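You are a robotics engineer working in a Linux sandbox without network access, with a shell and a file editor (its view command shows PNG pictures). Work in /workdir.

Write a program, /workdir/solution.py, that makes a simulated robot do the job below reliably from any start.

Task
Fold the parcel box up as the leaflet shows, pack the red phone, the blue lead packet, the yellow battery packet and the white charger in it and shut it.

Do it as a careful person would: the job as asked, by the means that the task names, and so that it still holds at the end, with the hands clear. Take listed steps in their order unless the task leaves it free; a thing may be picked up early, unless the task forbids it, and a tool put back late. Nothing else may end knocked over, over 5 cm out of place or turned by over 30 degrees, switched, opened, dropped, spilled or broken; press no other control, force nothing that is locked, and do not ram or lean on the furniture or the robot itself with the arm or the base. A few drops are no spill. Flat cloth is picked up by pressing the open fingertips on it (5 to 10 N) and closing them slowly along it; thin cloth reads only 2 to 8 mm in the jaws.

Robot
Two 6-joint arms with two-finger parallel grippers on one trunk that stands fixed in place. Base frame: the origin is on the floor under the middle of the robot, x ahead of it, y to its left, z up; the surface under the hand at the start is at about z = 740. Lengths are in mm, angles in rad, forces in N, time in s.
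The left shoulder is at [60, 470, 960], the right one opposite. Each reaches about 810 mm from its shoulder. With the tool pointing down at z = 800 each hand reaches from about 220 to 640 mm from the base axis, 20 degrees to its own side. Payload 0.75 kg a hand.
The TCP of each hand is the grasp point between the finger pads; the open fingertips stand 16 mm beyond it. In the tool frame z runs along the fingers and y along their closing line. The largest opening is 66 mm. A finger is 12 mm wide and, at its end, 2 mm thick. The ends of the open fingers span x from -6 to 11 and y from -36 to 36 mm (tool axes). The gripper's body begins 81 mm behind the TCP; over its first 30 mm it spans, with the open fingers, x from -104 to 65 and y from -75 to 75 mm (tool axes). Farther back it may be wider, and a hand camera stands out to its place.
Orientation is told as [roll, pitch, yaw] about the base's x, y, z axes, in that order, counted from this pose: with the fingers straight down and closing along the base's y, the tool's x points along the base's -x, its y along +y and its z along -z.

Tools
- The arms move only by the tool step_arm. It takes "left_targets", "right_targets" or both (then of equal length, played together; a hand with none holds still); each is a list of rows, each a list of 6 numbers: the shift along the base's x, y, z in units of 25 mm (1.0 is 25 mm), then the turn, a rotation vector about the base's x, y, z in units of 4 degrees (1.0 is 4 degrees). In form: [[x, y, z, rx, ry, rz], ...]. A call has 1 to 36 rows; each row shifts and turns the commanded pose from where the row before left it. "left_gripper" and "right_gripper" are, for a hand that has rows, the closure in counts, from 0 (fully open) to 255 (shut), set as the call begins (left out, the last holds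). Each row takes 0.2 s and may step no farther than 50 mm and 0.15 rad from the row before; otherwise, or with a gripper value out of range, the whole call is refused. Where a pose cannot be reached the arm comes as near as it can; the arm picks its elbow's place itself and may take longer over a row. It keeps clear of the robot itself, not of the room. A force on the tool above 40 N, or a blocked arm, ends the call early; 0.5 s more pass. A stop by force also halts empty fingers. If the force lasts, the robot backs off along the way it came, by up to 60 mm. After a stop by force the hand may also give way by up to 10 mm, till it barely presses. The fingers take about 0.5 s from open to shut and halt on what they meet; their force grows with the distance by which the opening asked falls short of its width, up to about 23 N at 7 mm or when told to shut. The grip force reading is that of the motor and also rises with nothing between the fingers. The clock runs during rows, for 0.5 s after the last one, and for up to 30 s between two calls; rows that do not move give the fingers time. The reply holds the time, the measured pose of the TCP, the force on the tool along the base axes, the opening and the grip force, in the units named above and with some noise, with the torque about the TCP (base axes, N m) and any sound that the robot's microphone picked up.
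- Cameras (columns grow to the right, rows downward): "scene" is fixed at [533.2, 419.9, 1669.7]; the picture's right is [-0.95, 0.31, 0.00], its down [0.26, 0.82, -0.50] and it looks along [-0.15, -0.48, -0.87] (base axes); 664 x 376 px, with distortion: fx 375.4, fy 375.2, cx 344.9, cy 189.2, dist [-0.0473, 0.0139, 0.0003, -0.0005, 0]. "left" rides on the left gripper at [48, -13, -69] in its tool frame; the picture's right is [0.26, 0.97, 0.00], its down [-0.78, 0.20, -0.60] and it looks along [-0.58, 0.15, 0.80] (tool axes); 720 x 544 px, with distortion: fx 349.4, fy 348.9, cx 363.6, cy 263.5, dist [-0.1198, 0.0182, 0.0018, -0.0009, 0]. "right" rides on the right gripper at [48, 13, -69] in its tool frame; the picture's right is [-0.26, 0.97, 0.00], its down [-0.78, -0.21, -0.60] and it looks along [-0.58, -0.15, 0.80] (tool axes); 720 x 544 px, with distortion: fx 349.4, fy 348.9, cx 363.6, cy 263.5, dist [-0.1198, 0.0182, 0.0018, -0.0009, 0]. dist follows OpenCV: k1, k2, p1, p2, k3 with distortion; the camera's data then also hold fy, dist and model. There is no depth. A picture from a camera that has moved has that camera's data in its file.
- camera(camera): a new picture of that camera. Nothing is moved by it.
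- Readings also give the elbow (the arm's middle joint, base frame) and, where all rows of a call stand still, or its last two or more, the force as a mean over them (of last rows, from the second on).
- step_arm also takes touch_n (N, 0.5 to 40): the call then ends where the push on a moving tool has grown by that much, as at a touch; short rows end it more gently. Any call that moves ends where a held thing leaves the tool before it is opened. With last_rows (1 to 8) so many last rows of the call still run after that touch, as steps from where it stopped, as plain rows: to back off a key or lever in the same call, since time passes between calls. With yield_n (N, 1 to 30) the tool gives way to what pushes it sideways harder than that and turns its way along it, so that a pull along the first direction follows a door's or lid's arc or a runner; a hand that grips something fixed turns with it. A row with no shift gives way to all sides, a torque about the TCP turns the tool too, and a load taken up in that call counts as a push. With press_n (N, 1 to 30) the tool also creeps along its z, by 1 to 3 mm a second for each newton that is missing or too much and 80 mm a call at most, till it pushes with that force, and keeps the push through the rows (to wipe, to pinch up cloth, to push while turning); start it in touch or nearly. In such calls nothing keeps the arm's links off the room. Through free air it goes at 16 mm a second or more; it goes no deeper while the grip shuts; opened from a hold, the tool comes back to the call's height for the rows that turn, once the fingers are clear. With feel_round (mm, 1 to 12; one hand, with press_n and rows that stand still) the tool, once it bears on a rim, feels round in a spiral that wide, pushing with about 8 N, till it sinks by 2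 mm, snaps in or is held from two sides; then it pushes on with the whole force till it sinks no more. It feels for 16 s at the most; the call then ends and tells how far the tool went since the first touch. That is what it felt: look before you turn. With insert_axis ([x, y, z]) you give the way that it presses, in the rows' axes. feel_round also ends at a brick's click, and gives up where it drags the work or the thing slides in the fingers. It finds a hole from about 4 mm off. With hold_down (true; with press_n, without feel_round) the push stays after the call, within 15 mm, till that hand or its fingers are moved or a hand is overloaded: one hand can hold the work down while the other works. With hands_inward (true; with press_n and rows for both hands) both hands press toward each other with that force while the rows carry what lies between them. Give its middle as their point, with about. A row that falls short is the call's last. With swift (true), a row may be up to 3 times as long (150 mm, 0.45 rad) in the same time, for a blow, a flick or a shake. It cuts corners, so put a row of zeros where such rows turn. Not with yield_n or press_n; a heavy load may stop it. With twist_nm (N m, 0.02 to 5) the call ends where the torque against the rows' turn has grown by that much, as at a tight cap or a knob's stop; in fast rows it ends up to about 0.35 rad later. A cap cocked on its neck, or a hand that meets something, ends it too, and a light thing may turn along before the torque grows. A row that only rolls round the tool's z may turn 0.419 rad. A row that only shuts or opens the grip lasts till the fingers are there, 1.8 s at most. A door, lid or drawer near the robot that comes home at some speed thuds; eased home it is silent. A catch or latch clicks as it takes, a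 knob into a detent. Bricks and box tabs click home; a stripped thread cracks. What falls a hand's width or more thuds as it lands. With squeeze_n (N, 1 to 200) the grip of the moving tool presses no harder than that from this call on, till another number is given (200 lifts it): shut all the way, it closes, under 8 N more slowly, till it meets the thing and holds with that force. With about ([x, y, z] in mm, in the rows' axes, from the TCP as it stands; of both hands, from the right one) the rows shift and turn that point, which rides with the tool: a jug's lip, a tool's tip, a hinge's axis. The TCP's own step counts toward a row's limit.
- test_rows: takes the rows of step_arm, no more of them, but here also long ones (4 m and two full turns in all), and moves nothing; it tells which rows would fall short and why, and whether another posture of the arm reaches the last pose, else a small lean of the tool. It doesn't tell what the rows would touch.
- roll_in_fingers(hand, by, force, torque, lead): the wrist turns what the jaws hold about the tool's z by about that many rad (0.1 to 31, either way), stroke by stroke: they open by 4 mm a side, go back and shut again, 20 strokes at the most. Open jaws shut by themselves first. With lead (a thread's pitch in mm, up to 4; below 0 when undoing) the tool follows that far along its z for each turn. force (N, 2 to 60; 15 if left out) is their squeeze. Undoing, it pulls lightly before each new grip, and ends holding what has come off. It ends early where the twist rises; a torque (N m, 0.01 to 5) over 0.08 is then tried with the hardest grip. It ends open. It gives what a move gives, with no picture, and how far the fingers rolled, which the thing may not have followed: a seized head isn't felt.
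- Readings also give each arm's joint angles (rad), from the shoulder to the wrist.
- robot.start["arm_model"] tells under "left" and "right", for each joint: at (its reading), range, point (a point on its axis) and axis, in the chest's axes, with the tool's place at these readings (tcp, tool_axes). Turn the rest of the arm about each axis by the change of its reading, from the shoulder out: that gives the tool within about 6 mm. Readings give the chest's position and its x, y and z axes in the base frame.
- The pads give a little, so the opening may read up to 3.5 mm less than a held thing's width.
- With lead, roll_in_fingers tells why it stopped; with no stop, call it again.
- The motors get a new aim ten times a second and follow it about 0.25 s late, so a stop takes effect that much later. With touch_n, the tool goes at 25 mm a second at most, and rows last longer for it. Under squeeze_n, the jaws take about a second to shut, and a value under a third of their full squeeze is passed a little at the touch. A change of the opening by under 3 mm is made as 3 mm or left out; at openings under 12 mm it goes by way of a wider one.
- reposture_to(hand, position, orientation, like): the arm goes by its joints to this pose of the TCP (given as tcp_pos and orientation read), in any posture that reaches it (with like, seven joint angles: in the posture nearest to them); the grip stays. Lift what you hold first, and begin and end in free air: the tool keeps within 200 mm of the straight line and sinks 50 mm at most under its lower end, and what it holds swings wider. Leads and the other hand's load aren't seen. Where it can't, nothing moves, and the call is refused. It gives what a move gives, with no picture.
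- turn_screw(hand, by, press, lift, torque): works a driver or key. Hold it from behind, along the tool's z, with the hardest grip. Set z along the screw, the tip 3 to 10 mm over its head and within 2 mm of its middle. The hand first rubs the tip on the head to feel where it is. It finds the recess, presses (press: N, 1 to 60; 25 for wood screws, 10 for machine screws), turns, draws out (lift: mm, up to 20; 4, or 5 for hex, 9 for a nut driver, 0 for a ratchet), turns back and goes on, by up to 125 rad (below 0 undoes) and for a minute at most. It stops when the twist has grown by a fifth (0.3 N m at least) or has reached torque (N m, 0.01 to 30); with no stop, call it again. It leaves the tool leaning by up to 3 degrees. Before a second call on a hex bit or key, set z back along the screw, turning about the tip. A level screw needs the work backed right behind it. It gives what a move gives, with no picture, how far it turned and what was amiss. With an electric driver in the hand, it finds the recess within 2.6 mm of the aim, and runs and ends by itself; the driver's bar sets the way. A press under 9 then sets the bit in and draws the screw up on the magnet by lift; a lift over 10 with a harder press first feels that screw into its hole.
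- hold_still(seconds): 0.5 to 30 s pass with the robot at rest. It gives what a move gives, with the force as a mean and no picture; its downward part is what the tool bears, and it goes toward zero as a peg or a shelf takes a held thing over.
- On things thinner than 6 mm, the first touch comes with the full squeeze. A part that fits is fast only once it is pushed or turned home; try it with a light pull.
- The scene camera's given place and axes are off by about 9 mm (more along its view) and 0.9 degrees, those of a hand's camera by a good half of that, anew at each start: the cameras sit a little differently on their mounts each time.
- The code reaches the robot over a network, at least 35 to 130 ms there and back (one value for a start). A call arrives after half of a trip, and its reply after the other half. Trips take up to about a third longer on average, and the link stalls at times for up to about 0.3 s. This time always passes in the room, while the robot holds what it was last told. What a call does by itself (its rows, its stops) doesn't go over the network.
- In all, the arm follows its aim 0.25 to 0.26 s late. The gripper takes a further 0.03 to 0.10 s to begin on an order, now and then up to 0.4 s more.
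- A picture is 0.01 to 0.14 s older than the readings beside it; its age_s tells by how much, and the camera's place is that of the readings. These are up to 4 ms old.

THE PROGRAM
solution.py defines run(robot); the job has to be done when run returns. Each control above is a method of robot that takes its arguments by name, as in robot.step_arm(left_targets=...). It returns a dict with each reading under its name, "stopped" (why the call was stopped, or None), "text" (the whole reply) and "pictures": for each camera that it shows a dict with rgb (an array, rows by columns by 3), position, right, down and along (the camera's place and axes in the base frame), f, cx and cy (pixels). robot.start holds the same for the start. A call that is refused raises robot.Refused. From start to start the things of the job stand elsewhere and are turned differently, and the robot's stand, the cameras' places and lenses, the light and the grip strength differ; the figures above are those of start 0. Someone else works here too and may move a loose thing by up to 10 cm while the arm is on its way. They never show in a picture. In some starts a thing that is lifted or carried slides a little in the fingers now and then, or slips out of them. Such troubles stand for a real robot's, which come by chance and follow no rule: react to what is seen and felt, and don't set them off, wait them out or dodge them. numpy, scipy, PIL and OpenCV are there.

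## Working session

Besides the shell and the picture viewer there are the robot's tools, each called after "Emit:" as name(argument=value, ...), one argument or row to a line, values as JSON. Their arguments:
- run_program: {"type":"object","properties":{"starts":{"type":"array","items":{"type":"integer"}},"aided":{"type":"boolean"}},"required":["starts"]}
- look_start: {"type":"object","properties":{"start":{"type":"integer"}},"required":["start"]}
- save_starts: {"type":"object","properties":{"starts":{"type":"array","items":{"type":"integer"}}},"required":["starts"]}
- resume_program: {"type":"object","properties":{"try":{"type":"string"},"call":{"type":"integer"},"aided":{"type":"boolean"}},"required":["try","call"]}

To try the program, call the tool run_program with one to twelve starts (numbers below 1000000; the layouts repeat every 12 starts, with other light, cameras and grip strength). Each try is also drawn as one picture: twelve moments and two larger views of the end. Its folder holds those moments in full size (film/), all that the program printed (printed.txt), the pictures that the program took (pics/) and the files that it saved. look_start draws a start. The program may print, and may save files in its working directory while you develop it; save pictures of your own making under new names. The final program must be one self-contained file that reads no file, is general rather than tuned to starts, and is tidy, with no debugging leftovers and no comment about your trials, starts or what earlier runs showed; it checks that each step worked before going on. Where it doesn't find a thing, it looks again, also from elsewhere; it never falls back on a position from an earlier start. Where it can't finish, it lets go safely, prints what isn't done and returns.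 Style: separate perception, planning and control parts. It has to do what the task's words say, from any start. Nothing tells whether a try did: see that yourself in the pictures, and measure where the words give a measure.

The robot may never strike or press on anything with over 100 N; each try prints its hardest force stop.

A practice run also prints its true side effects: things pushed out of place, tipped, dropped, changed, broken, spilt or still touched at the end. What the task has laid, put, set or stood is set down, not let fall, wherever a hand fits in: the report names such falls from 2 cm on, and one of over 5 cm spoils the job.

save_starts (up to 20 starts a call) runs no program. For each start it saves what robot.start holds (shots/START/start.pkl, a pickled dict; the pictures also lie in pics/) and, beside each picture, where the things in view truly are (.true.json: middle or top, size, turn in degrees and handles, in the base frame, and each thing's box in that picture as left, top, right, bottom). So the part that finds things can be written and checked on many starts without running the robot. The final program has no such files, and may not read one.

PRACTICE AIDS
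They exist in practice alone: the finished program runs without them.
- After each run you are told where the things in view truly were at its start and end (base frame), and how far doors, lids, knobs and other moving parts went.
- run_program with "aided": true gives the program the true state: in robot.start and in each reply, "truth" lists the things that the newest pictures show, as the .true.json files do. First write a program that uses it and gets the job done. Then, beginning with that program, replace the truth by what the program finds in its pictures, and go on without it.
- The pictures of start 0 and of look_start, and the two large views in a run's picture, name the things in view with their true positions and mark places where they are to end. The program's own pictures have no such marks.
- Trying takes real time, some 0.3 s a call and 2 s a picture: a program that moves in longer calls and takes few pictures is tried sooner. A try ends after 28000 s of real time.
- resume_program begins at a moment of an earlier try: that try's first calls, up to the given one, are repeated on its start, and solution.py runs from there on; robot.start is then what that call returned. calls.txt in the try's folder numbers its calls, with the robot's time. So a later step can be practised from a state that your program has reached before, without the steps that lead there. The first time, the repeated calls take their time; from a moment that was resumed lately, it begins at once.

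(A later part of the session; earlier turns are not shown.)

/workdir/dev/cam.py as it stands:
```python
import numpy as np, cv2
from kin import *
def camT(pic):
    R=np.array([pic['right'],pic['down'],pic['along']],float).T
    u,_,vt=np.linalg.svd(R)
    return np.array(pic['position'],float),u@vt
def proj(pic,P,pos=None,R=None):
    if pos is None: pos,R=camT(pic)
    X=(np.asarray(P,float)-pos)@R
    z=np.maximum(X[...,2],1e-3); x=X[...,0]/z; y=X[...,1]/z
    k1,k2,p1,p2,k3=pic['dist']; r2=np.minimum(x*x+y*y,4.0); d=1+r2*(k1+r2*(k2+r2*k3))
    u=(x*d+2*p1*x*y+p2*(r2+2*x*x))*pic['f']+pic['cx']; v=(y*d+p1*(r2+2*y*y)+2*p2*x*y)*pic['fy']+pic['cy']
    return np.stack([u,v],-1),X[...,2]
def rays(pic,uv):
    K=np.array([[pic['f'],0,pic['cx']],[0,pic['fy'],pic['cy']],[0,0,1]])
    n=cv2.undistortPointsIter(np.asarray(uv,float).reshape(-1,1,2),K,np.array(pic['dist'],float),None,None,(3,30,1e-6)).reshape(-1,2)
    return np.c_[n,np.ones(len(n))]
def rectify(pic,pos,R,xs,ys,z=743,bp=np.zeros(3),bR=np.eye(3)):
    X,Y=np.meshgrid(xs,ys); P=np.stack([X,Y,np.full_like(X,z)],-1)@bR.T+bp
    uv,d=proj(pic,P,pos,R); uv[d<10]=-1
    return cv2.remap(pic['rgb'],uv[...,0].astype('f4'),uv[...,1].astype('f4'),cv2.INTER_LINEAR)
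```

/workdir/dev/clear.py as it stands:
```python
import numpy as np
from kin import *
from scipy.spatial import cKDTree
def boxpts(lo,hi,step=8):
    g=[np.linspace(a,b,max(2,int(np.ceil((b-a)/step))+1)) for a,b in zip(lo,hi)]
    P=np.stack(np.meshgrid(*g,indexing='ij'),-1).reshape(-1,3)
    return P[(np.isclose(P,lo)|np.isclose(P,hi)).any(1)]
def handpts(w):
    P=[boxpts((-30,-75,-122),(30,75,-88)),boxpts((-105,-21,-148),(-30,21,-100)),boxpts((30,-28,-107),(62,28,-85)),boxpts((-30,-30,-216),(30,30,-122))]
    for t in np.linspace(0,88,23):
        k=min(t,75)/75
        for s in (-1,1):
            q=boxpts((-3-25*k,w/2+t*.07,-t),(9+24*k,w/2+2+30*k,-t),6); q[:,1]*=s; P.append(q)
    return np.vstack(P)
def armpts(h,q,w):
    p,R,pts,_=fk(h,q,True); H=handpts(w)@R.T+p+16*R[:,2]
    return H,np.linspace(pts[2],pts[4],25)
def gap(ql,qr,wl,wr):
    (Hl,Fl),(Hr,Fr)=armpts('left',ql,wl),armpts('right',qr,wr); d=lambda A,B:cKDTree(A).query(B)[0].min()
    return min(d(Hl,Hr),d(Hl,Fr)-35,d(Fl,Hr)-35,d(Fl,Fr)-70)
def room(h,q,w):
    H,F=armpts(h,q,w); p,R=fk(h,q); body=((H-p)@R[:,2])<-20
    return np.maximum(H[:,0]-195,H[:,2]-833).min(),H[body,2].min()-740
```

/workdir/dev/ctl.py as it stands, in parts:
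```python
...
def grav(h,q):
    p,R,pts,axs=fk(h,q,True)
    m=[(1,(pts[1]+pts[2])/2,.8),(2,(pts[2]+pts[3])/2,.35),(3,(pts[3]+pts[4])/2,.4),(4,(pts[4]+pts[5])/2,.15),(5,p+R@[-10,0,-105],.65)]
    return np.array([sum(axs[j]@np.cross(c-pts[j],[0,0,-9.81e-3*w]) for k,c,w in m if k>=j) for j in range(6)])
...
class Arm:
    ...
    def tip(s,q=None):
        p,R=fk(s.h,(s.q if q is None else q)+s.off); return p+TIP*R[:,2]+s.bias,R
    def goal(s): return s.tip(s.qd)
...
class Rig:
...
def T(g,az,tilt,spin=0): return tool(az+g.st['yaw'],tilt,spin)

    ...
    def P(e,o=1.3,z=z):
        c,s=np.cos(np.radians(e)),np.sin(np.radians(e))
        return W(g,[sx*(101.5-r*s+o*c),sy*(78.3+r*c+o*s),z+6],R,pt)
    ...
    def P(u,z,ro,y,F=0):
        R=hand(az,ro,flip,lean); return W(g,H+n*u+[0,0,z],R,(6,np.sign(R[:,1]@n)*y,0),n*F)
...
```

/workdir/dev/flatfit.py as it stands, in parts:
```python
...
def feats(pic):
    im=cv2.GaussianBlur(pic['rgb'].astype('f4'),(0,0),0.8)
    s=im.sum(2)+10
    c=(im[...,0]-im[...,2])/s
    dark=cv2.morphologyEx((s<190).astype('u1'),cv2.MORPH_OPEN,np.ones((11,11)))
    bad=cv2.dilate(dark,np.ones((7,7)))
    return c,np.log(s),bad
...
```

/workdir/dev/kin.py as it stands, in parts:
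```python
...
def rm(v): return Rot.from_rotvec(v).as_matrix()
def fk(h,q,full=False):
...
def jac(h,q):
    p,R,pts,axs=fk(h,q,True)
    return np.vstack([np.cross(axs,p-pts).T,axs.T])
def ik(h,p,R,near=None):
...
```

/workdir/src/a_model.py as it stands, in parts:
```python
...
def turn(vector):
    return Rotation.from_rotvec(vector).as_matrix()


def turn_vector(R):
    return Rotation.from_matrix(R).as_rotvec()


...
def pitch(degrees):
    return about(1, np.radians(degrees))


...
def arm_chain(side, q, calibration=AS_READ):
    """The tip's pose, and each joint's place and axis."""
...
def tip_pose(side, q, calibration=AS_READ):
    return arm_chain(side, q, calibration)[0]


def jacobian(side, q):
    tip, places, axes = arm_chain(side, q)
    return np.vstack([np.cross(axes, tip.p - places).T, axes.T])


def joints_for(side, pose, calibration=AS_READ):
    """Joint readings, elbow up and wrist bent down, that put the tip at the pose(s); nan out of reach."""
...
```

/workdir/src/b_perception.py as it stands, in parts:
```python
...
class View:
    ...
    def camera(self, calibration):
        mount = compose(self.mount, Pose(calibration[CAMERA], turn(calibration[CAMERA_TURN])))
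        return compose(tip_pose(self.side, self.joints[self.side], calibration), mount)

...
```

```bash
cd /workdir; cat dev/kin.py | head -30; cat > w/k1.py <<'EOF'
import sys; sys.path.insert(0,'dev')
from ctl import *
S=pickle.load(open('runs/049_start7/snap.pkl','rb')); prev={}
rows=[]
for n in sorted(S):
    A=pickle.loads(S[n])[0]
    for h,a in A.items():
        if h in prev and np.abs(prev[h].x-a.x).max()>0 and np.abs(a.P).max()<20:
            e=a.q-a.qd; ep=a.tip()[0]-a.goal()[0]; rows.append((n,h=='left',*(e*1e3),*ep,*a.dirn,np.abs(a.qd-prev[h].qd).max()))
        prev[h]=a
R=np.array(rows); print(len(R)); print('rms q',np.sqrt((R[:,2:8]**2).mean(0)),'rms p',np.sqrt((R[:,8:11]**2).mean(0)))
m=(np.diff(R[:,0])<=1)&(np.diff(R[:,1])==0)&(R[1:,-1]<.35); a,b=R[:-1][m],R[1:][m]; print(m.sum())
for j in range(6):
    same=a[:,11+j]*b[:,11+j]>.5
    print(j,same.sum(),'same dir: rms %.1f diff %.1f'%(np.sqrt((b[same,2+j]**2).mean()),np.sqrt(((b-a)[same,2+j]**2).mean())),'flip: rms %.1f diff %.1f sum %.1f'%(np.sqrt((b[~same,2+j]**2).mean()),np.sqrt(((b-a)[~same,2+j]**2).mean()),np.sqrt(((b+a)[~same,2+j]**2).mean())))
for h in A: print(h,A[h].x[6:]*1e3)
S=pickle.load(open('runs/050_start3/snap.pkl','rb')); A=pickle.loads(S[max(S)])[0]
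for h in A: print(h,A[h].x[6:]*1e3,A[h].x[:3])
S=pickle.load(open('runs/050_start9/snap.pkl','rb')); A=pickle.loads(S[max(S)])[0]
for h in A: print(h,A[h].x[6:]*1e3,A[h].x[:3])
EOF
python w/k1.py; head -c 600 runs/049_start7/calls.txt; python -c "
import pickle
st=pickle.load(open('shots/0/start.pkl','rb')); print({k:(v if k not in('pictures','arm_model','text') else '...') for k,v in st.items()})"
```

```text
import numpy as np
from scipy.spatial.transform import Rotation as Rot
R0=np.diag([-1.,1,-1])
SIDE={'left':-1.,'right':1.}
SH={'left':np.array([60,470,960.]),'right':np.array([60,-470,960.])}
LO=np.array([-3.054,-1.815,0.035,-3.054,-1.8326,-3.054]); HI=np.array([3.054,1.2217,3.1067,3.054,2.199,3.054])
def rx(a): c,s=np.cos(a),np.sin(a); return np.array([[1,0,0],[0,c,-s],[0,s,c]])
def ry(a): c,s=np.cos(a),np.sin(a); return np.array([[c,0,s],[0,1,0],[-s,0,c]])
def rz(a): c,s=np.cos(a),np.sin(a); return np.array([[c,-s,0],[s,c,0],[0,0,1]])
Rx=lambda a:rx(np.radians(a)); Ry=lambda a:ry(np.radians(a)); Rz=lambda a:rz(np.radians(a))
def rv(R): return Rot.from_matrix(R).as_rotvec()
def rm(v): return Rot.from_rotvec(v).as_matrix()
def fk(h,q,full=False):
    s=SIDE[h]; p=SH[h].copy(); pts=[];axs=[]
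    R=np.eye(3)
    for a,ax,off in zip(q,'zyyzyz',([0,0,0],[59.5,0,300],[0,0,200],[0,0,100],[0,0,104.8],[0,0,95])):
        pts.append(p); 
        if ax=='z': axs.append(s*R[:,2]); R=R@rz(s*a)
        else: axs.append(R[:,1]); R=R@ry(a)
        p=p+R@np.array(off,float)
    if full: return p,R,np.array(pts),np.array(axs)
    return p,R
def jac(h,q):
    p,R,pts,axs=fk(h,q,True)
    return np.vstack([np.cross(axs,p-pts).T,axs.T])
def ik(h,p,R,near=None):
    s=SIDE[h]; w=p-199.8*R[:,2]-SH[h]
    a0=np.arctan2(w[1],w[0]); r=np.hypot(w[0],w[1]); L1=np.hypot(59.5,300); b=np.arctan2(59.5,300); d=np.hypot(r,w[2])
    c=(d*d-L1*L1-9e4)/(2*L1*300)
    if abs(c)>1: return None
132
rms q [2.6 6.2 5.5 4.6 4.5 5.3] rms p [1.6 1.4 3.3]
41
0 34 same dir: rms 3.0 diff 3.5 flip: rms 2.3 diff 2.5 sum 4.0
1 28 same dir: rms 10.3 diff 11.1 flip: rms 4.2 diff 6.6 sum 6.4
2 14 same dir: rms 4.7 diff 5.2 flip: rms 5.8 diff 8.7 sum 6.8
3 30 same dir: rms 5.6 diff 6.3 flip: rms 5.9 diff 6.8 sum 8.8
4 21 same dir: rms 2.0 diff 5.2 flip: rms 3.8 diff 6.8 sum 6.2
5 28 same dir: rms 6.7 diff 9.4 flip: rms 4.7 diff 8.2 sum 5.5
left [ 2.  22.4  7.5  1.9  6.2  2.2]
right [ 2.5 19.3  8.4  3.3  5.4  3.5]
left [ 2.7 23.   7.1  3.7  4.2  2.5] [ 0.5 -0.2 -2.5]
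right [ 2.6 18.4  6.5  2.4  2.4  2.8] [-0.5  0.2 -1.6]
left [ 2.4 20.8  8.2  3.2  3.7  4.8] [ 0.4 -0.  -2.5]
right [ 2.8 17.8  6.3  2.4  4.2  4.4] [-0.2 -0.1 -2.6]
1 4.7 s step_arm
2 6.5 s step_arm
3 8.3 s step_arm
4 12.3 s step_arm
5 14.6 s step_arm
6 16.5 s step_arm
7 16.6 s camera
8 16.7 s camera
9 19.6 s step_arm
10 21.6 s step_arm
11 23.4 s step_arm
12 28.1 s step_arm
13 30.5 s step_arm
14 30.6 s camera
15 31.9 s step_arm
16 34.8 s step_arm
17 39.0 s step_arm
18 40.9 s step_arm
19 42.9 s step_arm
20 46.6 s step_arm
21 48.5 s step_arm
22 50.6 s step_arm
23 52.4 s step_arm
24 58.2 s step_arm
25 59.9 s step_arm
26 61.4 s step_arm
27 61.5 s camera
28 62.6 s step_arm
29 66.6 s step_arm
30 68.6 s step_arm
31 70.3 s step_arm
32 72.0 s step_arm
33 73.8 s st{'stopped': None, 'text': '...', 'time': 0.0, 'left_tcp_pos': [271.3, 103.8, 1065.2], 'left_orientation': [0.011, 0.006, 0.0], 'left_ft_force': [0.4, 0.4, -0.7], 'left_wrist_torque': [-0.02, 0.02, 0.0], 'left_gripper_width': 66.1, 'left_grasp_force': 0.1, 'left_joint angles': [1.047, 0.23, 0.0, 1.253, 0.0, 1.67, 1.045], 'left_elbow': [122.8, 361.1, 1238.9], 'right_tcp_pos': [318.0, -156.1, 1065.4], 'right_orientation': [-0.009, 0.009, 0.002], 'right_ft_force': [0.1, -0.4, 0.3], 'right_wrist_torque': [0.0, -0.01, 0.01], 'right_gripper_width': 66.1, 'right_grasp_force': 0.2, 'right_joint angles': [0.883, 0.171, 0.0, 1.335, 0.002, 1.649, 0.88], 'right_elbow': [130.0, -385.1, 1246.3], 'chest position': [0.1, -0.0, 959.9], 'chest axes': [[1.0, 0.0, 0.0], [0.0, 1.0, 0.0], [0.0, 0.0, 1.0]], 'pictures': '...', 'arm_model': '...'}
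```

```bash
cd /workdir; cat > w/k2.py <<'EOF'
import sys; sys.path.insert(0,'dev')
from ctl import *
from scipy.optimize import least_squares
np.set_printoptions(precision=2)
D=[]
for run in('050_start3','050_start9'):
    S=pickle.load(open(f'runs/{run}/snap.pkl','rb')); prev={}; d={'left':[],'right':[]}
    for n in sorted(S):
        for h,a in pickle.loads(S[n])[0].items():
            if h in prev and np.abs(prev[h].x-a.x).max()>0 and not a.F.any(): d[h].append((a.q,a.cmd,a.dirn,a.qd-prev[h].qd,a.x.copy()))
            prev[h]=a
    for h in d: D.append((h,d[h]))
def gb(h,q):
    p,R,pts,axs=fk(h,q,True); g=np.array([0,0,-9.81e-3]); T=lambda k,c:[axs[j]@np.cross(c-pts[j],g)*(k>=j) for j in range(6)]
    return np.array([T(1,(pts[1]+pts[2])/2),T(2,(pts[2]+pts[4])/2),T(3,pts[4]),T(5,p+R@[0,0,-105]),np.subtract(T(5,p+R@[100,0,-105]),T(5,p+R@[0,0,-105])),np.subtract(T(5,p),T(5,p+R@[0,0,-100]))])
for h,d in D:
    Q=np.array([e[0] for e in d]); dr=np.array([e[2] for e in d]); dq=np.array([e[3] for e in d]); x=d[-1][4]
    qc=np.array([ik(h,e[1][0]+x[:3],e[1][1]@rm(x[3:6]),e[0]) for e in d]); G=np.array([grav(h,q) for q in Q]); GB=np.array([gb(h,q) for q in Q])
    H=np.array([(lambda Ji:np.c_[Ji[:,:3],Ji[:,3:]@e[1][1]])(np.linalg.inv(jac(h,q))) for q,e in zip(qc,d)])*[1e3,1e3,1e3,1,1,1]
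    E=(Q-qc)*1e3; n=len(E); good=np.abs(dq)>.02
    def fit(feats,name):
        X=[H.reshape(-1,6)]; lab=[]
        for j in range(6):
            for nm,f in feats(j):
                c=np.zeros((n,6)); c[:,j]=f; X.append(c.reshape(-1,1)); lab.append(f'{j}{nm}')
        X=np.hstack(X); m=good.ravel(); w=np.ones(m.sum())
        for it in range(5):
            b=np.linalg.lstsq(X[m]*w[:,None],E.ravel()[m]*w,rcond=1e-7)[0]; r=(E.ravel()-X@b); w=1/np.sqrt(1+(r[m]/3)**2)
        r=r.reshape(n,6); print(h,n,name,np.sqrt((r**2*good).sum(0)/good.sum(0)),' '.join(f'{l}={v:.1f}' for l,v in zip(lab,b[6:])) if name=='load' else '')
    fit(lambda j:[('g',G[:,j]),('f',-dr[:,j])],'base')
    fit(lambda j:[('g',G[:,j]),('f',-dr[:,j]),('fl',-dr[:,j]*np.abs(G[:,j]))] if 0<j<5 else [('f',-dr[:,j])],'load')
    fit(lambda j:[('g',G[:,j]),('f',-dr[:,j]),('fl',-dr[:,j]*np.abs(G[:,j])),('v',dq[:,j]/np.abs(dq).max(1))],'speed')
    fit(lambda j:[('g',GB[:,k,j]) for k in range(6)]+[('c',np.ones(n)),('f',-dr[:,j]),('fl',-dr[:,j]*np.abs(G[:,j])),('v',dq[:,j]/np.abs(dq).max(1))],'masses')
EOF
python w/k2.py
```

```text
left 38 base [1.04 3.62 5.67 2.7  4.39 3.94] 
left 38 load [1.03 3.15 5.68 2.15 3.97 4.18] 0f=2.9 1g=3.6 1f=8.3 1fl=2.0 2g=1.6 2f=15.4 2fl=-2.1 3g=-0.5 3f=1.2 3fl=22.4 4g=0.0 4f=6.8 4fl=-10.2 5f=2.7
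left 38 speed [nan nan nan nan nan nan] 
left 38 masses [nan nan nan nan nan nan] 
right 39 base [1.76 3.08 3.92 2.38 3.23 3.18] 
right 39 load [1.77 2.68 3.87 2.39 3.23 3.44] 0f=2.6 1g=3.0 1f=9.3 1fl=1.3 2g=2.3 2f=27.0 2fl=-6.0 3g=8.0 3f=1.8 3fl=3.1 4g=10.2 4f=1.6 4fl=12.1 5f=2.2
right 39 speed [nan nan nan nan nan nan] 
right 39 masses [nan nan nan nan nan nan] 
left 38 base [1.02 2.82 7.2  4.43 5.4  5.14] 
left 38 load [1.05 2.53 7.14 4.71 5.53 4.9 ] 0f=2.5 1g=3.2 1f=14.2 1fl=1.0 2g=1.8 2f=-2.3 2fl=3.0 3g=11.0 3f=3.1 3fl=-0.9 4g=3.3 4f=5.0 4fl=-2.5 5f=3.8
left 38 speed [nan nan nan nan nan nan] 
left 38 masses [nan nan nan nan nan nan] 
right 39 base [1.57 3.56 4.46 3.52 3.42 4.38] 
right 39 load [1.48 2.76 4.49 3.52 3.4  4.41] 0f=2.8 1g=3.2 1f=6.0 1fl=1.8 2g=1.9 2f=5.0 2fl=0.6 3g=2.8 3f=1.6 3fl=10.5 4g=-4.9 4f=5.4 4fl=3.5 5f=3.8
right 39 speed [nan nan nan nan nan nan] 
right 39 masses [nan nan nan nan nan nan] /workdir/w/k2.py:32: RuntimeWarning: invalid value encountered in divide
  fit(lambda j:[('g',G[:,j]),('f',-dr[:,j]),('fl',-dr[:,j]*np.abs(G[:,j])),('v',dq[:,j]/np.abs(dq).max(1))],'speed')
/workdir/w/k2.py:33: RuntimeWarning: invalid value encountered in divide
  fit(lambda j:[('g',GB[:,k,j]) for k in range(6)]+[('c',np.ones(n)),('f',-dr[:,j]),('fl',-dr[:,j]*np.abs(G[:,j])),('v',dq[:,j]/np.abs(dq).max(1))],'masses')
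```

```bash
cd /workdir; sed -n 30,45p dev/kin.py; cat > src/d_control.py <<'EOF'


# ======================================================================================
# Control
# ======================================================================================

class Stopped(Trouble):
    """The robot ended a move early."""


def weight_torques(side, q):
    """What the arm's own weight asks of each joint, in N m."""
    tip, places, axes = arm_chain(side, q)
    centres = [*(places[1:5] + places[2:6]) / 2, tip.p + tip.R @ [-10, 0, -121]]
    torques = np.zeros(6)
    for last, (centre, mass) in enumerate(zip(centres, (0.8, 0.35, 0.4, 0.15, 0.65)), 2):
        torques[:last] += (axes * np.cross(centre - places, -9.81e-3 * mass * UP)).sum(1)[:last]
    return torques


def tcp_pose(side, q):
    tip = tip_pose(side, q)
    return Pose(tip.p - TIP_AHEAD * tip.R[:, 2], tip.R)


def joints_at_tcp(side, tcp, near):
    """The joint angles at a pose of the TCP; those given as near where the pose doesn't settle them."""
    q = joints_for(side, Pose(tcp.p + TIP_AHEAD * tcp.R[:, 2], tcp.R))
    return q if np.abs(q - near).max() < 0.3 else near


class Arm:
    """Turns wanted joint angles and tool forces into rows, making up for sag, friction and the joints' give.

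    A Kalman filter learns the joints' friction and how far the robot's commanded pose is from the one kept here."""

    SAG = np.array([0, 3.3, 1.45, 12, 13, 0]) * 1e-3
    GIVE = 1 / np.array([130, 250, 400, 80, 80, 10.0])
    FRICTION = np.array([2.7, 20.5, 7.5, 3, 4.5, 3.5]) * 1e-3
    SCATTER = np.array([1.3, 3, 4, 3, 3.5, 3.5]) * 1e-3

    def __init__(self, side, reply):
        self.side = side
        self.read(reply)
        self.slip = np.zeros(6)
        self.x = np.r_[np.zeros(6), self.FRICTION]
        self.P = np.diag(np.r_[np.zeros(6), 0.25 * self.FRICTION] ** 2)
        self.restart()

    def read(self, reply):
        coarse = np.delete(reply[self.side + "_joint angles"], 2)
        R = Rotation.from_euler("xyz", reply[self.side + "_orientation"]).as_matrix() @ DOWN
        fine = joints_at_tcp(self.side, Pose(np.array(reply[self.side + "_tcp_pos"]), R), coarse)
        self.q = fine if np.abs(fine - coarse).max() < 0.01 else coarse
        self.width = reply[self.side + "_gripper_width"]
        self.grip_force = reply[self.side + "_grasp_force"]

    def restart(self):
        """Takes the robot's command to lie where the arm stands."""
        self.command = tcp_pose(self.side, self.q - self.SAG * weight_torques(self.side, self.q))
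        self.goal, self.loaded, self.wrench = self.q.copy(), self.q.copy(), np.zeros(6)
        self.x[:6], self.P[:6], self.P[:, :6] = 0, 0, 0
        self.P[:6, :6] = np.diag([5.0] * 3 + [0.015] * 3) ** 2

    def row(self, goal, wrench):
        q = goal + self.GIVE * (jacobian(self.side, goal).T @ wrench) * 1e-3
        self.slip = np.clip(self.slip + (q - self.loaded) / 0.003, -1, 1)
        self.goal, self.loaded, self.wrench = goal, q, wrench
        wanted = tcp_pose(self.side, q - self.SAG * weight_torques(self.side, q) + self.x[6:] * self.slip)
        shift = wanted.p - self.x[:3] - self.command.p
        spin = turn_vector(wanted.R @ turn(-self.x[3:6]) @ self.command.R.T)
        share = 1 / max(np.linalg.norm(shift) / 49, np.linalg.norm(spin) / 0.147, 1)
        self.command = Pose(self.command.p + share * shift, turn(share * spin) @ self.command.R)
        return (share * np.r_[shift / 25, np.degrees(spin) / 4]).tolist()

    def learn(self):
        """Learns from where the arm came to rest in free air."""
        command = Pose(self.command.p + self.x[:3], self.command.R @ turn(self.x[3:6]))
        told = joints_at_tcp(self.side, command, self.q)
        miss = self.q - (told + self.SAG * weight_torques(self.side, self.q) - self.x[6:] * self.slip)
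        if told is self.q or np.abs(miss).max() > 0.06:
            return
        inverse = np.linalg.pinv(jacobian(self.side, told))
        H = np.c_[inverse[:, :3], inverse[:, 3:] @ command.R, -np.diag(self.slip)]
        noise = np.diag(self.SCATTER ** 2 + (self.x[6:] * (1 - np.abs(self.slip))) ** 2)
        gain = self.P @ H.T @ np.linalg.inv(H @ self.P @ H.T + noise)
        self.x = self.x + gain @ miss
        self.P = self.P - gain @ H @ self.P
EOF
cat > dev/exp_survey.py <<'EOF'
import sys; exec(open('/workdir/dev/lib.py').read())
def tool(az,lean=0,spin=0): return yaw(az)@pitch(-lean)@yaw(spin)@DOWN
def run(robot):
    A={h:Arm(h,robot.start) for h in SIDES}; out=[]; log=[]
    def step(h,qs,tag):
        a=A[h]; rows=[];cm=[]
        for q in qs: rows.append(a.row(q,np.zeros(6))); cm.append((a.command,a.goal,a.slip))
        for i in range(0,len(rows),36): r=robot.step_arm(**{h+'_targets':rows[i:i+36]})
        for x in A.values(): x.read(r)
        log.append(dict(h=h,tag=tag,cm=cm,q=a.q,x=a.x.copy(),stopped=r['stopped'])); return r
    def go(h,p,R):
        a=A[h]; q=joints_for(h,Pose(np.array(p,float),R)); t=tip_pose(h,a.goal)
        n=int(max(np.abs(q-a.goal).max()/.1,np.linalg.norm(t.p-p)/28,np.linalg.norm(turn_vector(R@t.R.T))/.095))+1
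        step(h,[a.goal+(q-a.goal)*i/n for i in range(1,n+1)],'go'); a.learn()
    def look(h):
        r=robot.camera(camera=h); out.append(dict(c=h,pic=r['pictures'][h],q={s:A[s].q for s in SIDES},width={s:A[s].width for s in SIDES},truth=r.get('truth')))
    for h in SIDES: out.append(dict(c=h,pic=robot.start['pictures'][h],q={s:A[s].q for s in SIDES},width={s:A[s].width for s in SIDES},truth=robot.start.get('truth')))
    for h,p,az,lean in (('right',(450,-100,1000),180,0),('right',(420,-400,1050),90,0),('right',(380,-260,1050),-90,0),('left',(420,60,1000),-90,5),('left',(380,330,1040),-90,0),('left',(480,200,1040),0,0),('left',(430,150,1040),90,0)):
        go(h,p,tool(az,lean)); look(h)
    pickle.dump(out,open('survey.pkl','wb'))
    if abs(sum(robot.start['left_tcp_pos'])*10)%3<1.5 or 1:
        rng=np.random.default_rng(1); h='right'; a=A[h]
        for k in range(14):
            c=np.array([rng.uniform(330,480),rng.uniform(-200,-50),870]); R=tool(rng.choice([0,90,-90]),0); go(h,c,R)
            if k%2: step(h,[a.goal]*3,'wait'); step(h,[a.goal]*8,'wait2')
            for d,pace in ((rng.normal(0,12,3)*[1,1,0]+[0,0,-55],12),(np.array([0,0,-9.]),3),(rng.normal(0,10,3),6)):
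                n=int(np.linalg.norm(d)/pace)+1; step(h,[joints_for(h,Pose(c+d*i/n,R)) for i in range(1,n+1)],f'line{pace}'); c=c+d
                if k%2: step(h,[a.goal]*3,'wait')
    pickle.dump(log,open('track.pkl','wb'))
EOF
cp dev/exp_survey.py solution.py; python - <<'EOF'
exec(open('/workdir/dev/exp_survey.py').read())
for h,p,az,lean in (('right',(450,-100,1000),180,0),('right',(420,-400,1050),90,0),('right',(380,-260,1050),-90,0),('left',(420,60,1000),-90,5),('left',(380,330,1040),-90,0),('left',(480,200,1040),0,0),('left',(430,150,1040),90,0)):
    print(h,np.round(joints_for(h,Pose(np.array(p,float),tool(az,lean))),2).tolist())
EOF
```

```text
    if abs(c)>1: return None
    e=np.arccos(c)
    q1=np.arctan2(r,w[2])-np.arctan2(300*np.sin(e),L1+300*np.cos(e))-b
    q2=e+b
    M=(rz(a0)@ry(q1+q2)).T@R
    q4=np.arccos(np.clip(M[2,2],-1,1)); a3=np.arctan2(M[1,2],M[0,2]); a5=np.arctan2(M[2,1],-M[2,0])
    q=np.array([s*a0,q1,q2,s*a3,q4,s*a5])
    if near is not None:
        wr=lambda a:(a+np.pi)%(2*np.pi)-np.pi
        o=q.copy(); o[3]=wr(q[3]+np.pi); o[4]=-q[4]; o[5]=wr(q[5]+np.pi)
        if np.abs(o-near)[3:].sum()<np.abs(q-near)[3:].sum(): q=o
    return q
def pose(r,h):
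    return np.array(r[h+'_tcp_pos']), Rot.from_euler('xyz',r[h+'_orientation']).as_matrix()@R0
def qread(r,h): return np.array(r[h+'_joint angles'])[[0,1,3,4,5,6]]
def ok(q,m=0.05): return q is not None and np.all(q>LO+m) and np.all(q<HI-m)
right [0.76, 0.75, 0.57, 0.0, 1.83, -2.38]
right [0.19, 0.02, 1.52, 0.0, 1.6, -1.38]
right [0.58, 0.08, 1.45, 0.0, 1.61, 2.15]
left [0.83, 0.7, 0.66, 0.06, 1.72, -0.73]
left [0.41, -0.03, 1.62, -0.0, 1.55, -1.16]
left [0.57, 0.55, 0.78, -0.0, 1.81, 0.57]
left [0.71, 0.5, 0.87, -0.0, 1.77, 2.28]
```

Emit:
run_program(
  starts=[0,1,2,3,4,5,6,7,8,9,10,11],
  aided=true,
)

```text
start 0: the program crashed; ended at 193 s after 105 calls; force stops 0; side effects: none; picture: runs/051_start0/film.png
truly, at the start (base frame, mm): parcel box middle [303.0, -151.0, 741.0], turned 115.0 degrees; red phone middle [639.0, 120.0, 748.0], turned 115.0 degrees; parcel box inside top [302.0, -152.0, 743.0], turned 115.0 degrees; blue lead packet middle [553.0, 205.0, 750.0], turned 30.0 degrees; yellow battery packet middle [612.0, -126.0, 748.0], turned -28.0 degrees; white charger middle [531.0, 45.0, 752.0], turned -153.0 degrees; parcel box front wall middle [402.0, -105.0, 741.0], turned to -0.0 degrees (shut 90.0, open 0.0); parcel box right front ear middle [346.0, 11.0, 741.0], turned to -0.0 degrees (shut 90.0, open 0.0); parcel box left side middle [358.0, -268.0, 741.0], turned to 0.0 degrees (shut 90.0, open 0.0); parcel box back wall middle [204.0, -198.0, 741.0], turned to -0.0 degrees (shut 90.0, open 0.0); parcel box wall top middle [430.0, -92.0, 741.0], turned to -0.0 degrees (shut 90.0, open 0.0); parcel box right side middle [249.0, -35.0, 741.0], turned to 0.0 degrees (shut 90.0, open 0.0); parcel box left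 front ear middle [455.0, -223.0, 741.0], turned to -0.0 degrees (shut 90.0, open 0.0); parcel box inner wall middle [458.0, -79.0, 741.0], turned to -0.0 degrees (shut 90.0, open 0.0); parcel box left back ear middle [261.0, -314.0, 741.0], turned to 0.0 degrees (shut 90.0, open 0.0); parcel box right back ear middle [151.0, -80.0, 741.0], turned to 0.0 degrees (shut 90.0, open 0.0)
truly, at the end (base frame, mm): parcel box middle [303.0, -151.0, 741.0], turned 115.0 degrees; red phone middle [639.0, 120.0, 748.0], turned 115.0 degrees; blue lead packet middle [553.0, 205.0, 750.0], turned 30.0 degrees; yellow battery packet middle [612.0, -126.0, 748.0], turned -28.0 degrees; white charger middle [531.0, 45.0, 752.0], turned -153.0 degrees; parcel box front wall middle [402.0, -105.0, 741.0], turned to -0.0 degrees (shut 90.0, open 0.0); parcel box wall top middle [430.0, -92.0, 741.0], turned to -0.0 degrees (shut 90.0, open 0.0); parcel box inner wall middle [458.0, -79.0, 741.0], turned to -0.0 degrees (shut 90.0, open 0.0); parcel box right front ear middle [346.0, 11.0, 741.0], turned to -0.0 degrees (shut 90.0, open 0.0); parcel box right side middle [249.0, -35.0, 741.0], turned to 0.0 degrees (shut 90.0, open 0.0); parcel box left front ear middle [455.0, -223.0, 741.0], turned to -0.0 degrees (shut 90.0, open 0.0); parcel box left side middle [358.0, -268.0, 741.0], turned to 0.0 degrees (shut 90.0, open 0.0); parcel box back wall middle [204.0, -198.0, 741.0], turned to -0.0 degrees (shut 90.0, open 0.0); parcel box left back ear middle [261.0, -314.0, 741.0], turned to 0.0 degrees (shut 90.0, open 0.0); parcel box lid middle [110.0, -242.0, 741.0], turned to 0.0 degrees (shut 90.0, open 0.0); parcel box left lid wing middle [157.0, -350.0, 741.0], turned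 to 0.0 degrees (shut 90.0, open 0.0)
truly, parts that move: parcel box front wall turns from 90 (shut) to 0 (open) degrees: -0 at the start, -0 to -0 on the way, -0 at the end; parcel box right front ear turns from 90 (shut) to 0 (open) degrees: -0 at the start, -0 to -0 on the way, -0 at the end; parcel box left side turns from 90 (shut) to 0 (open) degrees: 0 at the start, 0 to 0 on the way, 0 at the end; parcel box back wall turns from 90 (shut) to 0 (open) degrees: -0 at the start, -0 to -0 on the way, -0 at the end; parcel box wall top turns from 90 (shut) to 0 (open) degrees: -0 at the start, -0 to -0 on the way, -0 at the end; parcel box right side turns from 90 (shut) to 0 (open) degrees: 0 at the start, 0 to 0 on the way, 0 at the end; parcel box left front ear turns from 90 (shut) to 0 (open) degrees: -0 at the start, -0 to -0 on the way, -0 at the end; parcel box inner wall turns from 90 (shut) to 0 (open) degrees: -0 at the start, -0 to -0 on the way, -0 at the end
Traceback (most recent call last):
  File "solution.py", line 29, in run
    pickle.dump(log,open('track.pkl','wb'))
    ~~~~~~~~~~~^^^^^^^^^^^^^^^^^^^^^^^^^^^^
_pickle.PicklingError: Can't pickle <class '<run_path>.Pose'>: import of module '<run_path>' failed

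start 1: the program crashed; ended at 196 s after 105 calls; force stops 0; side effects: none; picture: runs/051_start1/film.png
truly, at the start (base frame, mm): parcel box middle [444.0, -53.0, 741.0], turned -171.0 degrees; red phone middle [352.0, 239.0, 748.0], turned -94.0 degrees; parcel box inside top [444.0, -55.0, 743.0], turned -171.0 degrees; blue lead packet middle [389.0, 374.0, 750.0], turned 129.0 degrees; yellow battery packet middle [508.0, 243.0, 748.0], turned 152.0 degrees; white charger middle [536.0, 360.0, 752.0], turned 126.0 degrees; parcel box right side middle [316.0, -74.0, 741.0], turned to 0.0 degrees (shut 90.0, open 0.0); parcel box right front ear middle [299.0, 32.0, 741.0], turned to -0.0 degrees (shut 90.0, open 0.0); parcel box right back ear middle [334.0, -181.0, 741.0], turned to 0.0 degrees (shut 90.0, open 0.0); parcel box front wall middle [426.0, 54.0, 741.0], turned to -0.0 degrees (shut 90.0, open 0.0); parcel box back wall middle [462.0, -161.0, 741.0], turned to -0.0 degrees (shut 90.0, open 0.0); parcel box wall top middle [421.0, 85.0, 741.0], turned to -0.0 degrees (shut 90.0, open 0.0); parcel box inner wall middle [416.0, 115.0, 741.0], turned to -0.0 degrees (shut 90.0, open 0.0); parcel box left side middle [571.0, -32.0, 741.0], turned to 0.0 degrees (shut 90.0, open 0.0); parcel box right lid wing middle [362.0, -286.0, 741.0], turned to 0.0 degrees (shut 90.0, open 0.0); parcel box lid middle [479.0, -264.0, 741.0], turned to 0.0 degrees (shut 90.0, open 0.0)
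truly, at the end (base frame, mm): parcel box middle [444.0, -53.0, 741.0], turned -171.0 degrees; red phone middle [352.0, 239.0, 748.0], turned -94.0 degrees; blue lead packet middle [389.0, 374.0, 750.0], turned 129.0 degrees; yellow battery packet middle [508.0, 243.0, 748.0], turned 152.0 degrees; white charger middle [536.0, 360.0, 752.0], turned 126.0 degrees; parcel box right side middle [316.0, -74.0, 741.0], turned to 0.0 degrees (shut 90.0, open 0.0); parcel box right back ear middle [334.0, -181.0, 741.0], turned to 0.0 degrees (shut 90.0, open 0.0); parcel box back wall middle [462.0, -161.0, 741.0], turned to -0.0 degrees (shut 90.0, open 0.0); parcel box right front ear middle [299.0, 32.0, 741.0], turned to -0.0 degrees (shut 90.0, open 0.0); parcel box front wall middle [426.0, 54.0, 741.0], turned to -0.0 degrees (shut 90.0, open 0.0); parcel box wall top middle [421.0, 85.0, 741.0], turned to -0.0 degrees (shut 90.0, open 0.0); parcel box right lid wing middle [362.0, -286.0, 741.0], turned to 0.0 degrees (shut 90.0, open 0.0); parcel box lid middle [479.0, -264.0, 741.0], turned to 0.0 degrees (shut 90.0, open 0.0); parcel box left side middle [571.0, -32.0, 741.0], turned to 0.0 degrees (shut 90.0, open 0.0); parcel box inner wall middle [416.0, 115.0, 741.0], turned to -0.0 degrees (shut 90.0, open 0.0); parcel box left back ear middle [589.0, -139.0, 741.0], turned to 0.0 degrees (shut 90.0, open 0.0)
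truly, parts that move: parcel box right side turns from 90 (shut) to 0 (open) degrees: 0 at the start, 0 to 0 on the way, 0 at the end; parcel box right front ear turns from 90 (shut) to 0 (open) degrees: -0 at the start, -0 to -0 on the way, -0 at the end; parcel box right back ear turns from 90 (shut) to 0 (open) degrees: 0 at the start, 0 to 0 on the way, 0 at the end; parcel box front wall turns from 90 (shut) to 0 (open) degrees: -0 at the start, -0 to -0 on the way, -0 at the end; parcel box back wall turns from 90 (shut) to 0 (open) degrees: -0 at the start, -0 to -0 on the way, -0 at the end; parcel box wall top turns from 90 (shut) to 0 (open) degrees: -0 at the start, -0 to -0 on the way, -0 at the end; parcel box inner wall turns from 90 (shut) to 0 (open) degrees: -0 at the start, -0 to -0 on the way, -0 at the end; parcel box left side turns from 90 (shut) to 0 (open) degrees: 0 at the start, 0 to 0 on the way, 0 at the end
Traceback (most recent call last):
  File "solution.py", line 29, in run
    pickle.dump(log,open('track.pkl','wb'))
    ~~~~~~~~~~~^^^^^^^^^^^^^^^^^^^^^^^^^^^^
_pickle.PicklingError: Can't pickle <class '<run_path>.Pose'>: import of module '<run_path>' failed

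start 2: the program crashed; ended at 200 s after 105 calls; force stops 0; side effects: none; picture: runs/051_start2/film.png
truly, at the start (base frame, mm): parcel box middle [350.0, -34.0, 741.0], turned 162.0 degrees; red phone middle [313.0, 240.0, 748.0], turned -107.0 degrees; parcel box inside top [350.0, -36.0, 743.0], turned 162.0 degrees; blue lead packet middle [403.0, 370.0, 750.0], turned -160.0 degrees; yellow battery packet middle [568.0, 298.0, 748.0], turned 94.0 degrees; white charger middle [436.0, 222.0, 752.0], turned -42.0 degrees; parcel box right side middle [227.0, 5.0, 741.0], turned to -0.0 degrees (shut 90.0, open 0.0); parcel box right front ear middle [259.0, 107.0, 741.0], turned to -0.0 degrees (shut 90.0, open 0.0); parcel box front wall middle [383.0, 70.0, 741.0], turned to -0.0 degrees (shut 90.0, open 0.0); parcel box wall top middle [392.0, 99.0, 741.0], turned to -0.0 degrees (shut 90.0, open 0.0); parcel box right back ear middle [195.0, -98.0, 741.0], turned to 0.0 degrees (shut 90.0, open 0.0); parcel box back wall middle [317.0, -138.0, 741.0], turned to -0.0 degrees (shut 90.0, open 0.0); parcel box inner wall middle [401.0, 128.0, 741.0], turned to -0.0 degrees (shut 90.0, open 0.0); parcel box left side middle [473.0, -73.0, 741.0], turned to 0.0 degrees (shut 90.0, open 0.0); parcel box left front ear middle [505.0, 29.0, 741.0], turned to -0.0 degrees (shut 90.0, open 0.0); parcel box left back ear middle [441.0, -176.0, 741.0], turned to 0.0 degrees (shut 90.0, open 0.0)
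truly, at the end (base frame, mm): parcel box middle [350.0, -34.0, 741.0], turned 162.0 degrees; red phone middle [313.0, 240.0, 748.0], turned -107.0 degrees; parcel box inside top [350.0, -36.0, 743.0], turned 162.0 degrees; blue lead packet middle [403.0, 370.0, 750.0], turned -160.0 degrees; yellow battery packet middle [568.0, 298.0, 748.0], turned 94.0 degrees; white charger middle [436.0, 222.0, 752.0], turned -42.0 degrees; parcel box back wall middle [317.0, -138.0, 741.0], turned to -0.0 degrees (shut 90.0, open 0.0); parcel box left side middle [473.0, -73.0, 741.0], turned to 0.0 degrees (shut 90.0, open 0.0); parcel box left back ear middle [441.0, -176.0, 741.0], turned to 0.0 degrees (shut 90.0, open 0.0); parcel box front wall middle [383.0, 70.0, 741.0], turned to -0.0 degrees (shut 90.0, open 0.0); parcel box right side middle [227.0, 5.0, 741.0], turned to -0.0 degrees (shut 90.0, open 0.0); parcel box left front ear middle [505.0, 29.0, 741.0], turned to -0.0 degrees (shut 90.0, open 0.0); parcel box lid middle [286.0, -238.0, 741.0], turned to -0.0 degrees (shut 90.0, open 0.0); parcel box right back ear middle [195.0, -98.0, 741.0], turned to 0.0 degrees (shut 90.0, open 0.0); parcel box wall top middle [392.0, 99.0, 741.0], turned to -0.0 degrees (shut 90.0, open 0.0); parcel box left lid wing middle [397.0, -277.0, 741.0], turned to 0.0 degrees (shut 90.0, open 0.0)
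truly, parts that move: parcel box right side turns from 90 (shut) to 0 (open) degrees: -0 at the start, -0 to -0 on the way, -0 at the end; parcel box right front ear turns from 90 (shut) to 0 (open) degrees: -0 at the start, -0 to -0 on the way, -0 at the end; parcel box front wall turns from 90 (shut) to 0 (open) degrees: -0 at the start, -0 to -0 on the way, -0 at the end; parcel box wall top turns from 90 (shut) to 0 (open) degrees: -0 at the start, -0 to -0 on the way, -0 at the end; parcel box right back ear turns from 90 (shut) to 0 (open) degrees: 0 at the start, 0 to 0 on the way, 0 at the end; parcel box back wall turns from 90 (shut) to 0 (open) degrees: -0 at the start, -0 to -0 on the way, -0 at the end; parcel box inner wall turns from 90 (shut) to 0 (open) degrees: -0 at the start, -0 to -0 on the way, -0 at the end; parcel box left side turns from 90 (shut) to 0 (open) degrees: 0 at the start, 0 to 0 on the way, 0 at the end
Traceback (most recent call last):
  File "solution.py", line 29, in run
    pickle.dump(log,open('track.pkl','wb'))
    ~~~~~~~~~~~^^^^^^^^^^^^^^^^^^^^^^^^^^^^
_pickle.PicklingError: Can't pickle <class '<run_path>.Pose'>: import of module '<run_path>' failed

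start 3: the program crashed; ended at 193 s after 105 calls; force stops 0; side effects: none; picture: runs/051_start3/film.png
truly, at the start (base frame, mm): parcel box middle [401.0, -126.0, 741.0], turned -155.0 degrees; red phone middle [287.0, 128.0, 748.0], turned -112.0 degrees; parcel box inside top [402.0, -128.0, 743.0], turned -155.0 degrees; blue lead packet middle [357.0, 233.0, 750.0], turned -67.0 degrees; yellow battery packet middle [460.0, 168.0, 748.0], turned -28.0 degrees; white charger middle [515.0, 287.0, 752.0], turned -12.0 degrees; parcel box right front ear middle [239.0, -84.0, 741.0], turned to -0.0 degrees (shut 90.0, open 0.0); parcel box front wall middle [354.0, -27.0, 741.0], turned to -0.0 degrees (shut 90.0, open 0.0); parcel box wall top middle [341.0, 1.0, 741.0], turned to -0.0 degrees (shut 90.0, open 0.0); parcel box inner wall middle [328.0, 28.0, 741.0], turned to -0.0 degrees (shut 90.0, open 0.0); parcel box right side middle [284.0, -181.0, 741.0], turned to 0.0 degrees (shut 90.0, open 0.0); parcel box left front ear middle [472.0, 26.0, 741.0], turned to -0.0 degrees (shut 90.0, open 0.0); parcel box right back ear middle [330.0, -278.0, 741.0], turned to 0.0 degrees (shut 90.0, open 0.0); parcel box left side middle [518.0, -71.0, 741.0], turned to 0.0 degrees (shut 90.0, open 0.0); parcel box back wall middle [448.0, -225.0, 741.0], turned to -0.0 degrees (shut 90.0, open 0.0); parcel box left back ear middle [564.0, -168.0, 741.0], turned to 0.0 degrees (shut 90.0, open 0.0)
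truly, at the end (base frame, mm): parcel box middle [401.0, -126.0, 741.0], turned -155.0 degrees; red phone middle [287.0, 128.0, 748.0], turned -112.0 degrees; parcel box inside top [402.0, -128.0, 743.0], turned -155.0 degrees; blue lead packet middle [357.0, 233.0, 750.0], turned -67.0 degrees; yellow battery packet middle [460.0, 168.0, 748.0], turned -28.0 degrees; white charger middle [515.0, 287.0, 752.0], turned -12.0 degrees; parcel box front wall middle [354.0, -27.0, 741.0], turned to -0.0 degrees (shut 90.0, open 0.0); parcel box wall top middle [341.0, 1.0, 741.0], turned to -0.0 degrees (shut 90.0, open 0.0); parcel box inner wall middle [328.0, 28.0, 741.0], turned to -0.0 degrees (shut 90.0, open 0.0); parcel box right front ear middle [239.0, -84.0, 741.0], turned to -0.0 degrees (shut 90.0, open 0.0); parcel box right side middle [284.0, -181.0, 741.0], turned to 0.0 degrees (shut 90.0, open 0.0); parcel box left front ear middle [472.0, 26.0, 741.0], turned to -0.0 degrees (shut 90.0, open 0.0); parcel box left side middle [518.0, -71.0, 741.0], turned to 0.0 degrees (shut 90.0, open 0.0); parcel box back wall middle [448.0, -225.0, 741.0], turned to -0.0 degrees (shut 90.0, open 0.0); parcel box right back ear middle [330.0, -278.0, 741.0], turned to 0.0 degrees (shut 90.0, open 0.0); parcel box left back ear middle [564.0, -168.0, 741.0], turned to 0.0 degrees (shut 90.0, open 0.0)
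truly, parts that move: parcel box right front ear turns from 90 (shut) to 0 (open) degrees: -0 at the start, -0 to -0 on the way, -0 at the end; parcel box front wall turns from 90 (shut) to 0 (open) degrees: -0 at the start, -0 to -0 on the way, -0 at the end; parcel box wall top turns from 90 (shut) to 0 (open) degrees: -0 at the start, -0 to -0 on the way, -0 at the end; parcel box inner wall turns from 90 (shut) to 0 (open) degrees: -0 at the start, -0 to -0 on the way, -0 at the end; parcel box right side turns from 90 (shut) to 0 (open) degrees: 0 at the start, 0 to 0 on the way, 0 at the end; parcel box left front ear turns from 90 (shut) to 0 (open) degrees: -0 at the start, -0 to -0 on the way, -0 at the end; parcel box right back ear turns from 90 (shut) to 0 (open) degrees: 0 at the start, 0 to 0 on the way, 0 at the end; parcel box left side turns from 90 (shut) to 0 (open) degrees: 0 at the start, 0 to 0 on the way, 0 at the end
Traceback (most recent call last):
  File "solution.py", line 29, in run
    pickle.dump(log,open('track.pkl','wb'))
    ~~~~~~~~~~~^^^^^^^^^^^^^^^^^^^^^^^^^^^^
_pickle.PicklingError: Can't pickle <class '<run_path>.Pose'>: import of module '<run_path>' failed

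start 4: the program crashed; ended at 193 s after 105 calls; force stops 0; side effects: none; picture: runs/051_start4/film.png
truly, at the start (base frame, mm): parcel box middle [411.0, -31.0, 741.0], turned 153.0 degrees; red phone middle [316.0, 262.0, 748.0], turned -175.0 degrees; parcel box inside top [410.0, -33.0, 743.0], turned 153.0 degrees; blue lead packet middle [455.0, 350.0, 750.0], turned -151.0 degrees; yellow battery packet middle [593.0, 163.0, 748.0], turned -94.0 degrees; white charger middle [544.0, 335.0, 752.0], turned 88.0 degrees; parcel box right back ear middle [247.0, -69.0, 741.0], turned to 0.0 degrees (shut 90.0, open 0.0); parcel box right side middle [296.0, 27.0, 741.0], turned to 0.0 degrees (shut 90.0, open 0.0); parcel box back wall middle [362.0, -128.0, 741.0], turned to -0.0 degrees (shut 90.0, open 0.0); parcel box right lid wing middle [208.0, -171.0, 741.0], turned to 0.0 degrees (shut 90.0, open 0.0); parcel box right front ear middle [345.0, 123.0, 741.0], turned to -0.0 degrees (shut 90.0, open 0.0); parcel box lid middle [315.0, -221.0, 741.0], turned to -0.0 degrees (shut 90.0, open 0.0); parcel box front wall middle [460.0, 66.0, 741.0], turned to -0.0 degrees (shut 90.0, open 0.0); parcel box wall top middle [474.0, 94.0, 741.0], turned to -0.0 degrees (shut 90.0, open 0.0); parcel box left back ear middle [477.0, -185.0, 741.0], turned to 0.0 degrees (shut 90.0, open 0.0); parcel box left side middle [526.0, -89.0, 741.0], turned to 0.0 degrees (shut 90.0, open 0.0)
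truly, at the end (base frame, mm): parcel box middle [411.0, -31.0, 741.0], turned 153.0 degrees; red phone middle [316.0, 262.0, 748.0], turned -175.0 degrees; parcel box inside top [410.0, -33.0, 743.0], turned 153.0 degrees; blue lead packet middle [455.0, 350.0, 750.0], turned -151.0 degrees; yellow battery packet middle [593.0, 163.0, 748.0], turned -94.0 degrees; white charger middle [544.0, 335.0, 752.0], turned 88.0 degrees; parcel box back wall middle [362.0, -128.0, 741.0], turned to -0.0 degrees (shut 90.0, open 0.0); parcel box right back ear middle [247.0, -69.0, 741.0], turned to 0.0 degrees (shut 90.0, open 0.0); parcel box right side middle [296.0, 27.0, 741.0], turned to 0.0 degrees (shut 90.0, open 0.0); parcel box left back ear middle [477.0, -185.0, 741.0], turned to 0.0 degrees (shut 90.0, open 0.0); parcel box lid middle [315.0, -221.0, 741.0], turned to -0.0 degrees (shut 90.0, open 0.0); parcel box left side middle [526.0, -89.0, 741.0], turned to 0.0 degrees (shut 90.0, open 0.0); parcel box front wall middle [460.0, 66.0, 741.0], turned to -0.0 degrees (shut 90.0, open 0.0); parcel box right lid wing middle [208.0, -171.0, 741.0], turned to 0.0 degrees (shut 90.0, open 0.0); parcel box wall top middle [474.0, 94.0, 741.0], turned to -0.0 degrees (shut 90.0, open 0.0); parcel box right front ear middle [345.0, 123.0, 741.0], turned to -0.0 degrees (shut 90.0, open 0.0)
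truly, parts that move: parcel box right back ear turns from 90 (shut) to 0 (open) degrees: 0 at the start, 0 to 0 on the way, 0 at the end; parcel box right side turns from 90 (shut) to 0 (open) degrees: 0 at the start, 0 to 0 on the way, 0 at the end; parcel box back wall turns from 90 (shut) to 0 (open) degrees: -0 at the start, -0 to -0 on the way, -0 at the end; parcel box right lid wing turns from 90 (shut) to 0 (open) degrees: 0 at the start, 0 to 0 on the way, 0 at the end; parcel box right front ear turns from 90 (shut) to 0 (open) degrees: -0 at the start, -0 to -0 on the way, -0 at the end; parcel box lid turns from 90 (shut) to 0 (open) degrees: -0 at the start, -0 to -0 on the way, -0 at the end; parcel box front wall turns from 90 (shut) to 0 (open) degrees: -0 at the start, -0 to -0 on the way, -0 at the end; parcel box wall top turns from 90 (shut) to 0 (open) degrees: -0 at the start, -0 to -0 on the way, -0 at the end
Traceback (most recent call last):
  File "solution.py", line 29, in run
    pickle.dump(log,open('track.pkl','wb'))
    ~~~~~~~~~~~^^^^^^^^^^^^^^^^^^^^^^^^^^^^
_pickle.PicklingError: Can't pickle <class '<run_path>.Pose'>: import of module '<run_path>' failed

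start 5: the program crashed; ended at 196 s after 105 calls; force stops 0; side effects: none; picture: runs/051_start5/film.png
truly, at the start (base frame, mm): parcel box middle [348.0, -112.0, 741.0], turned -169.0 degrees; red phone middle [316.0, 163.0, 748.0], turned -101.0 degrees; parcel box inside top [348.0, -114.0, 743.0], turned -169.0 degrees; blue lead packet middle [278.0, 288.0, 750.0], turned 45.0 degrees; yellow battery packet middle [455.0, 115.0, 748.0], turned 37.0 degrees; white charger middle [397.0, 389.0, 752.0], turned -83.0 degrees; parcel box right side middle [221.0, -137.0, 741.0], turned to 0.0 degrees (shut 90.0, open 0.0); parcel box front wall middle [327.0, -5.0, 741.0], turned to -0.0 degrees (shut 90.0, open 0.0); parcel box right front ear middle [201.0, -31.0, 741.0], turned to -0.0 degrees (shut 90.0, open 0.0); parcel box wall top middle [321.0, 25.0, 741.0], turned to -0.0 degrees (shut 90.0, open 0.0); parcel box inner wall middle [316.0, 55.0, 741.0], turned to -0.0 degrees (shut 90.0, open 0.0); parcel box right back ear middle [241.0, -242.0, 741.0], turned to 0.0 degrees (shut 90.0, open 0.0); parcel box back wall middle [368.0, -220.0, 741.0], turned to -0.0 degrees (shut 90.0, open 0.0); parcel box left side middle [475.0, -88.0, 741.0], turned to 0.0 degrees (shut 90.0, open 0.0); parcel box left front ear middle [454.0, 18.0, 741.0], turned to -0.0 degrees (shut 90.0, open 0.0); parcel box left back ear middle [495.0, -194.0, 741.0], turned to 0.0 degrees (shut 90.0, open 0.0)
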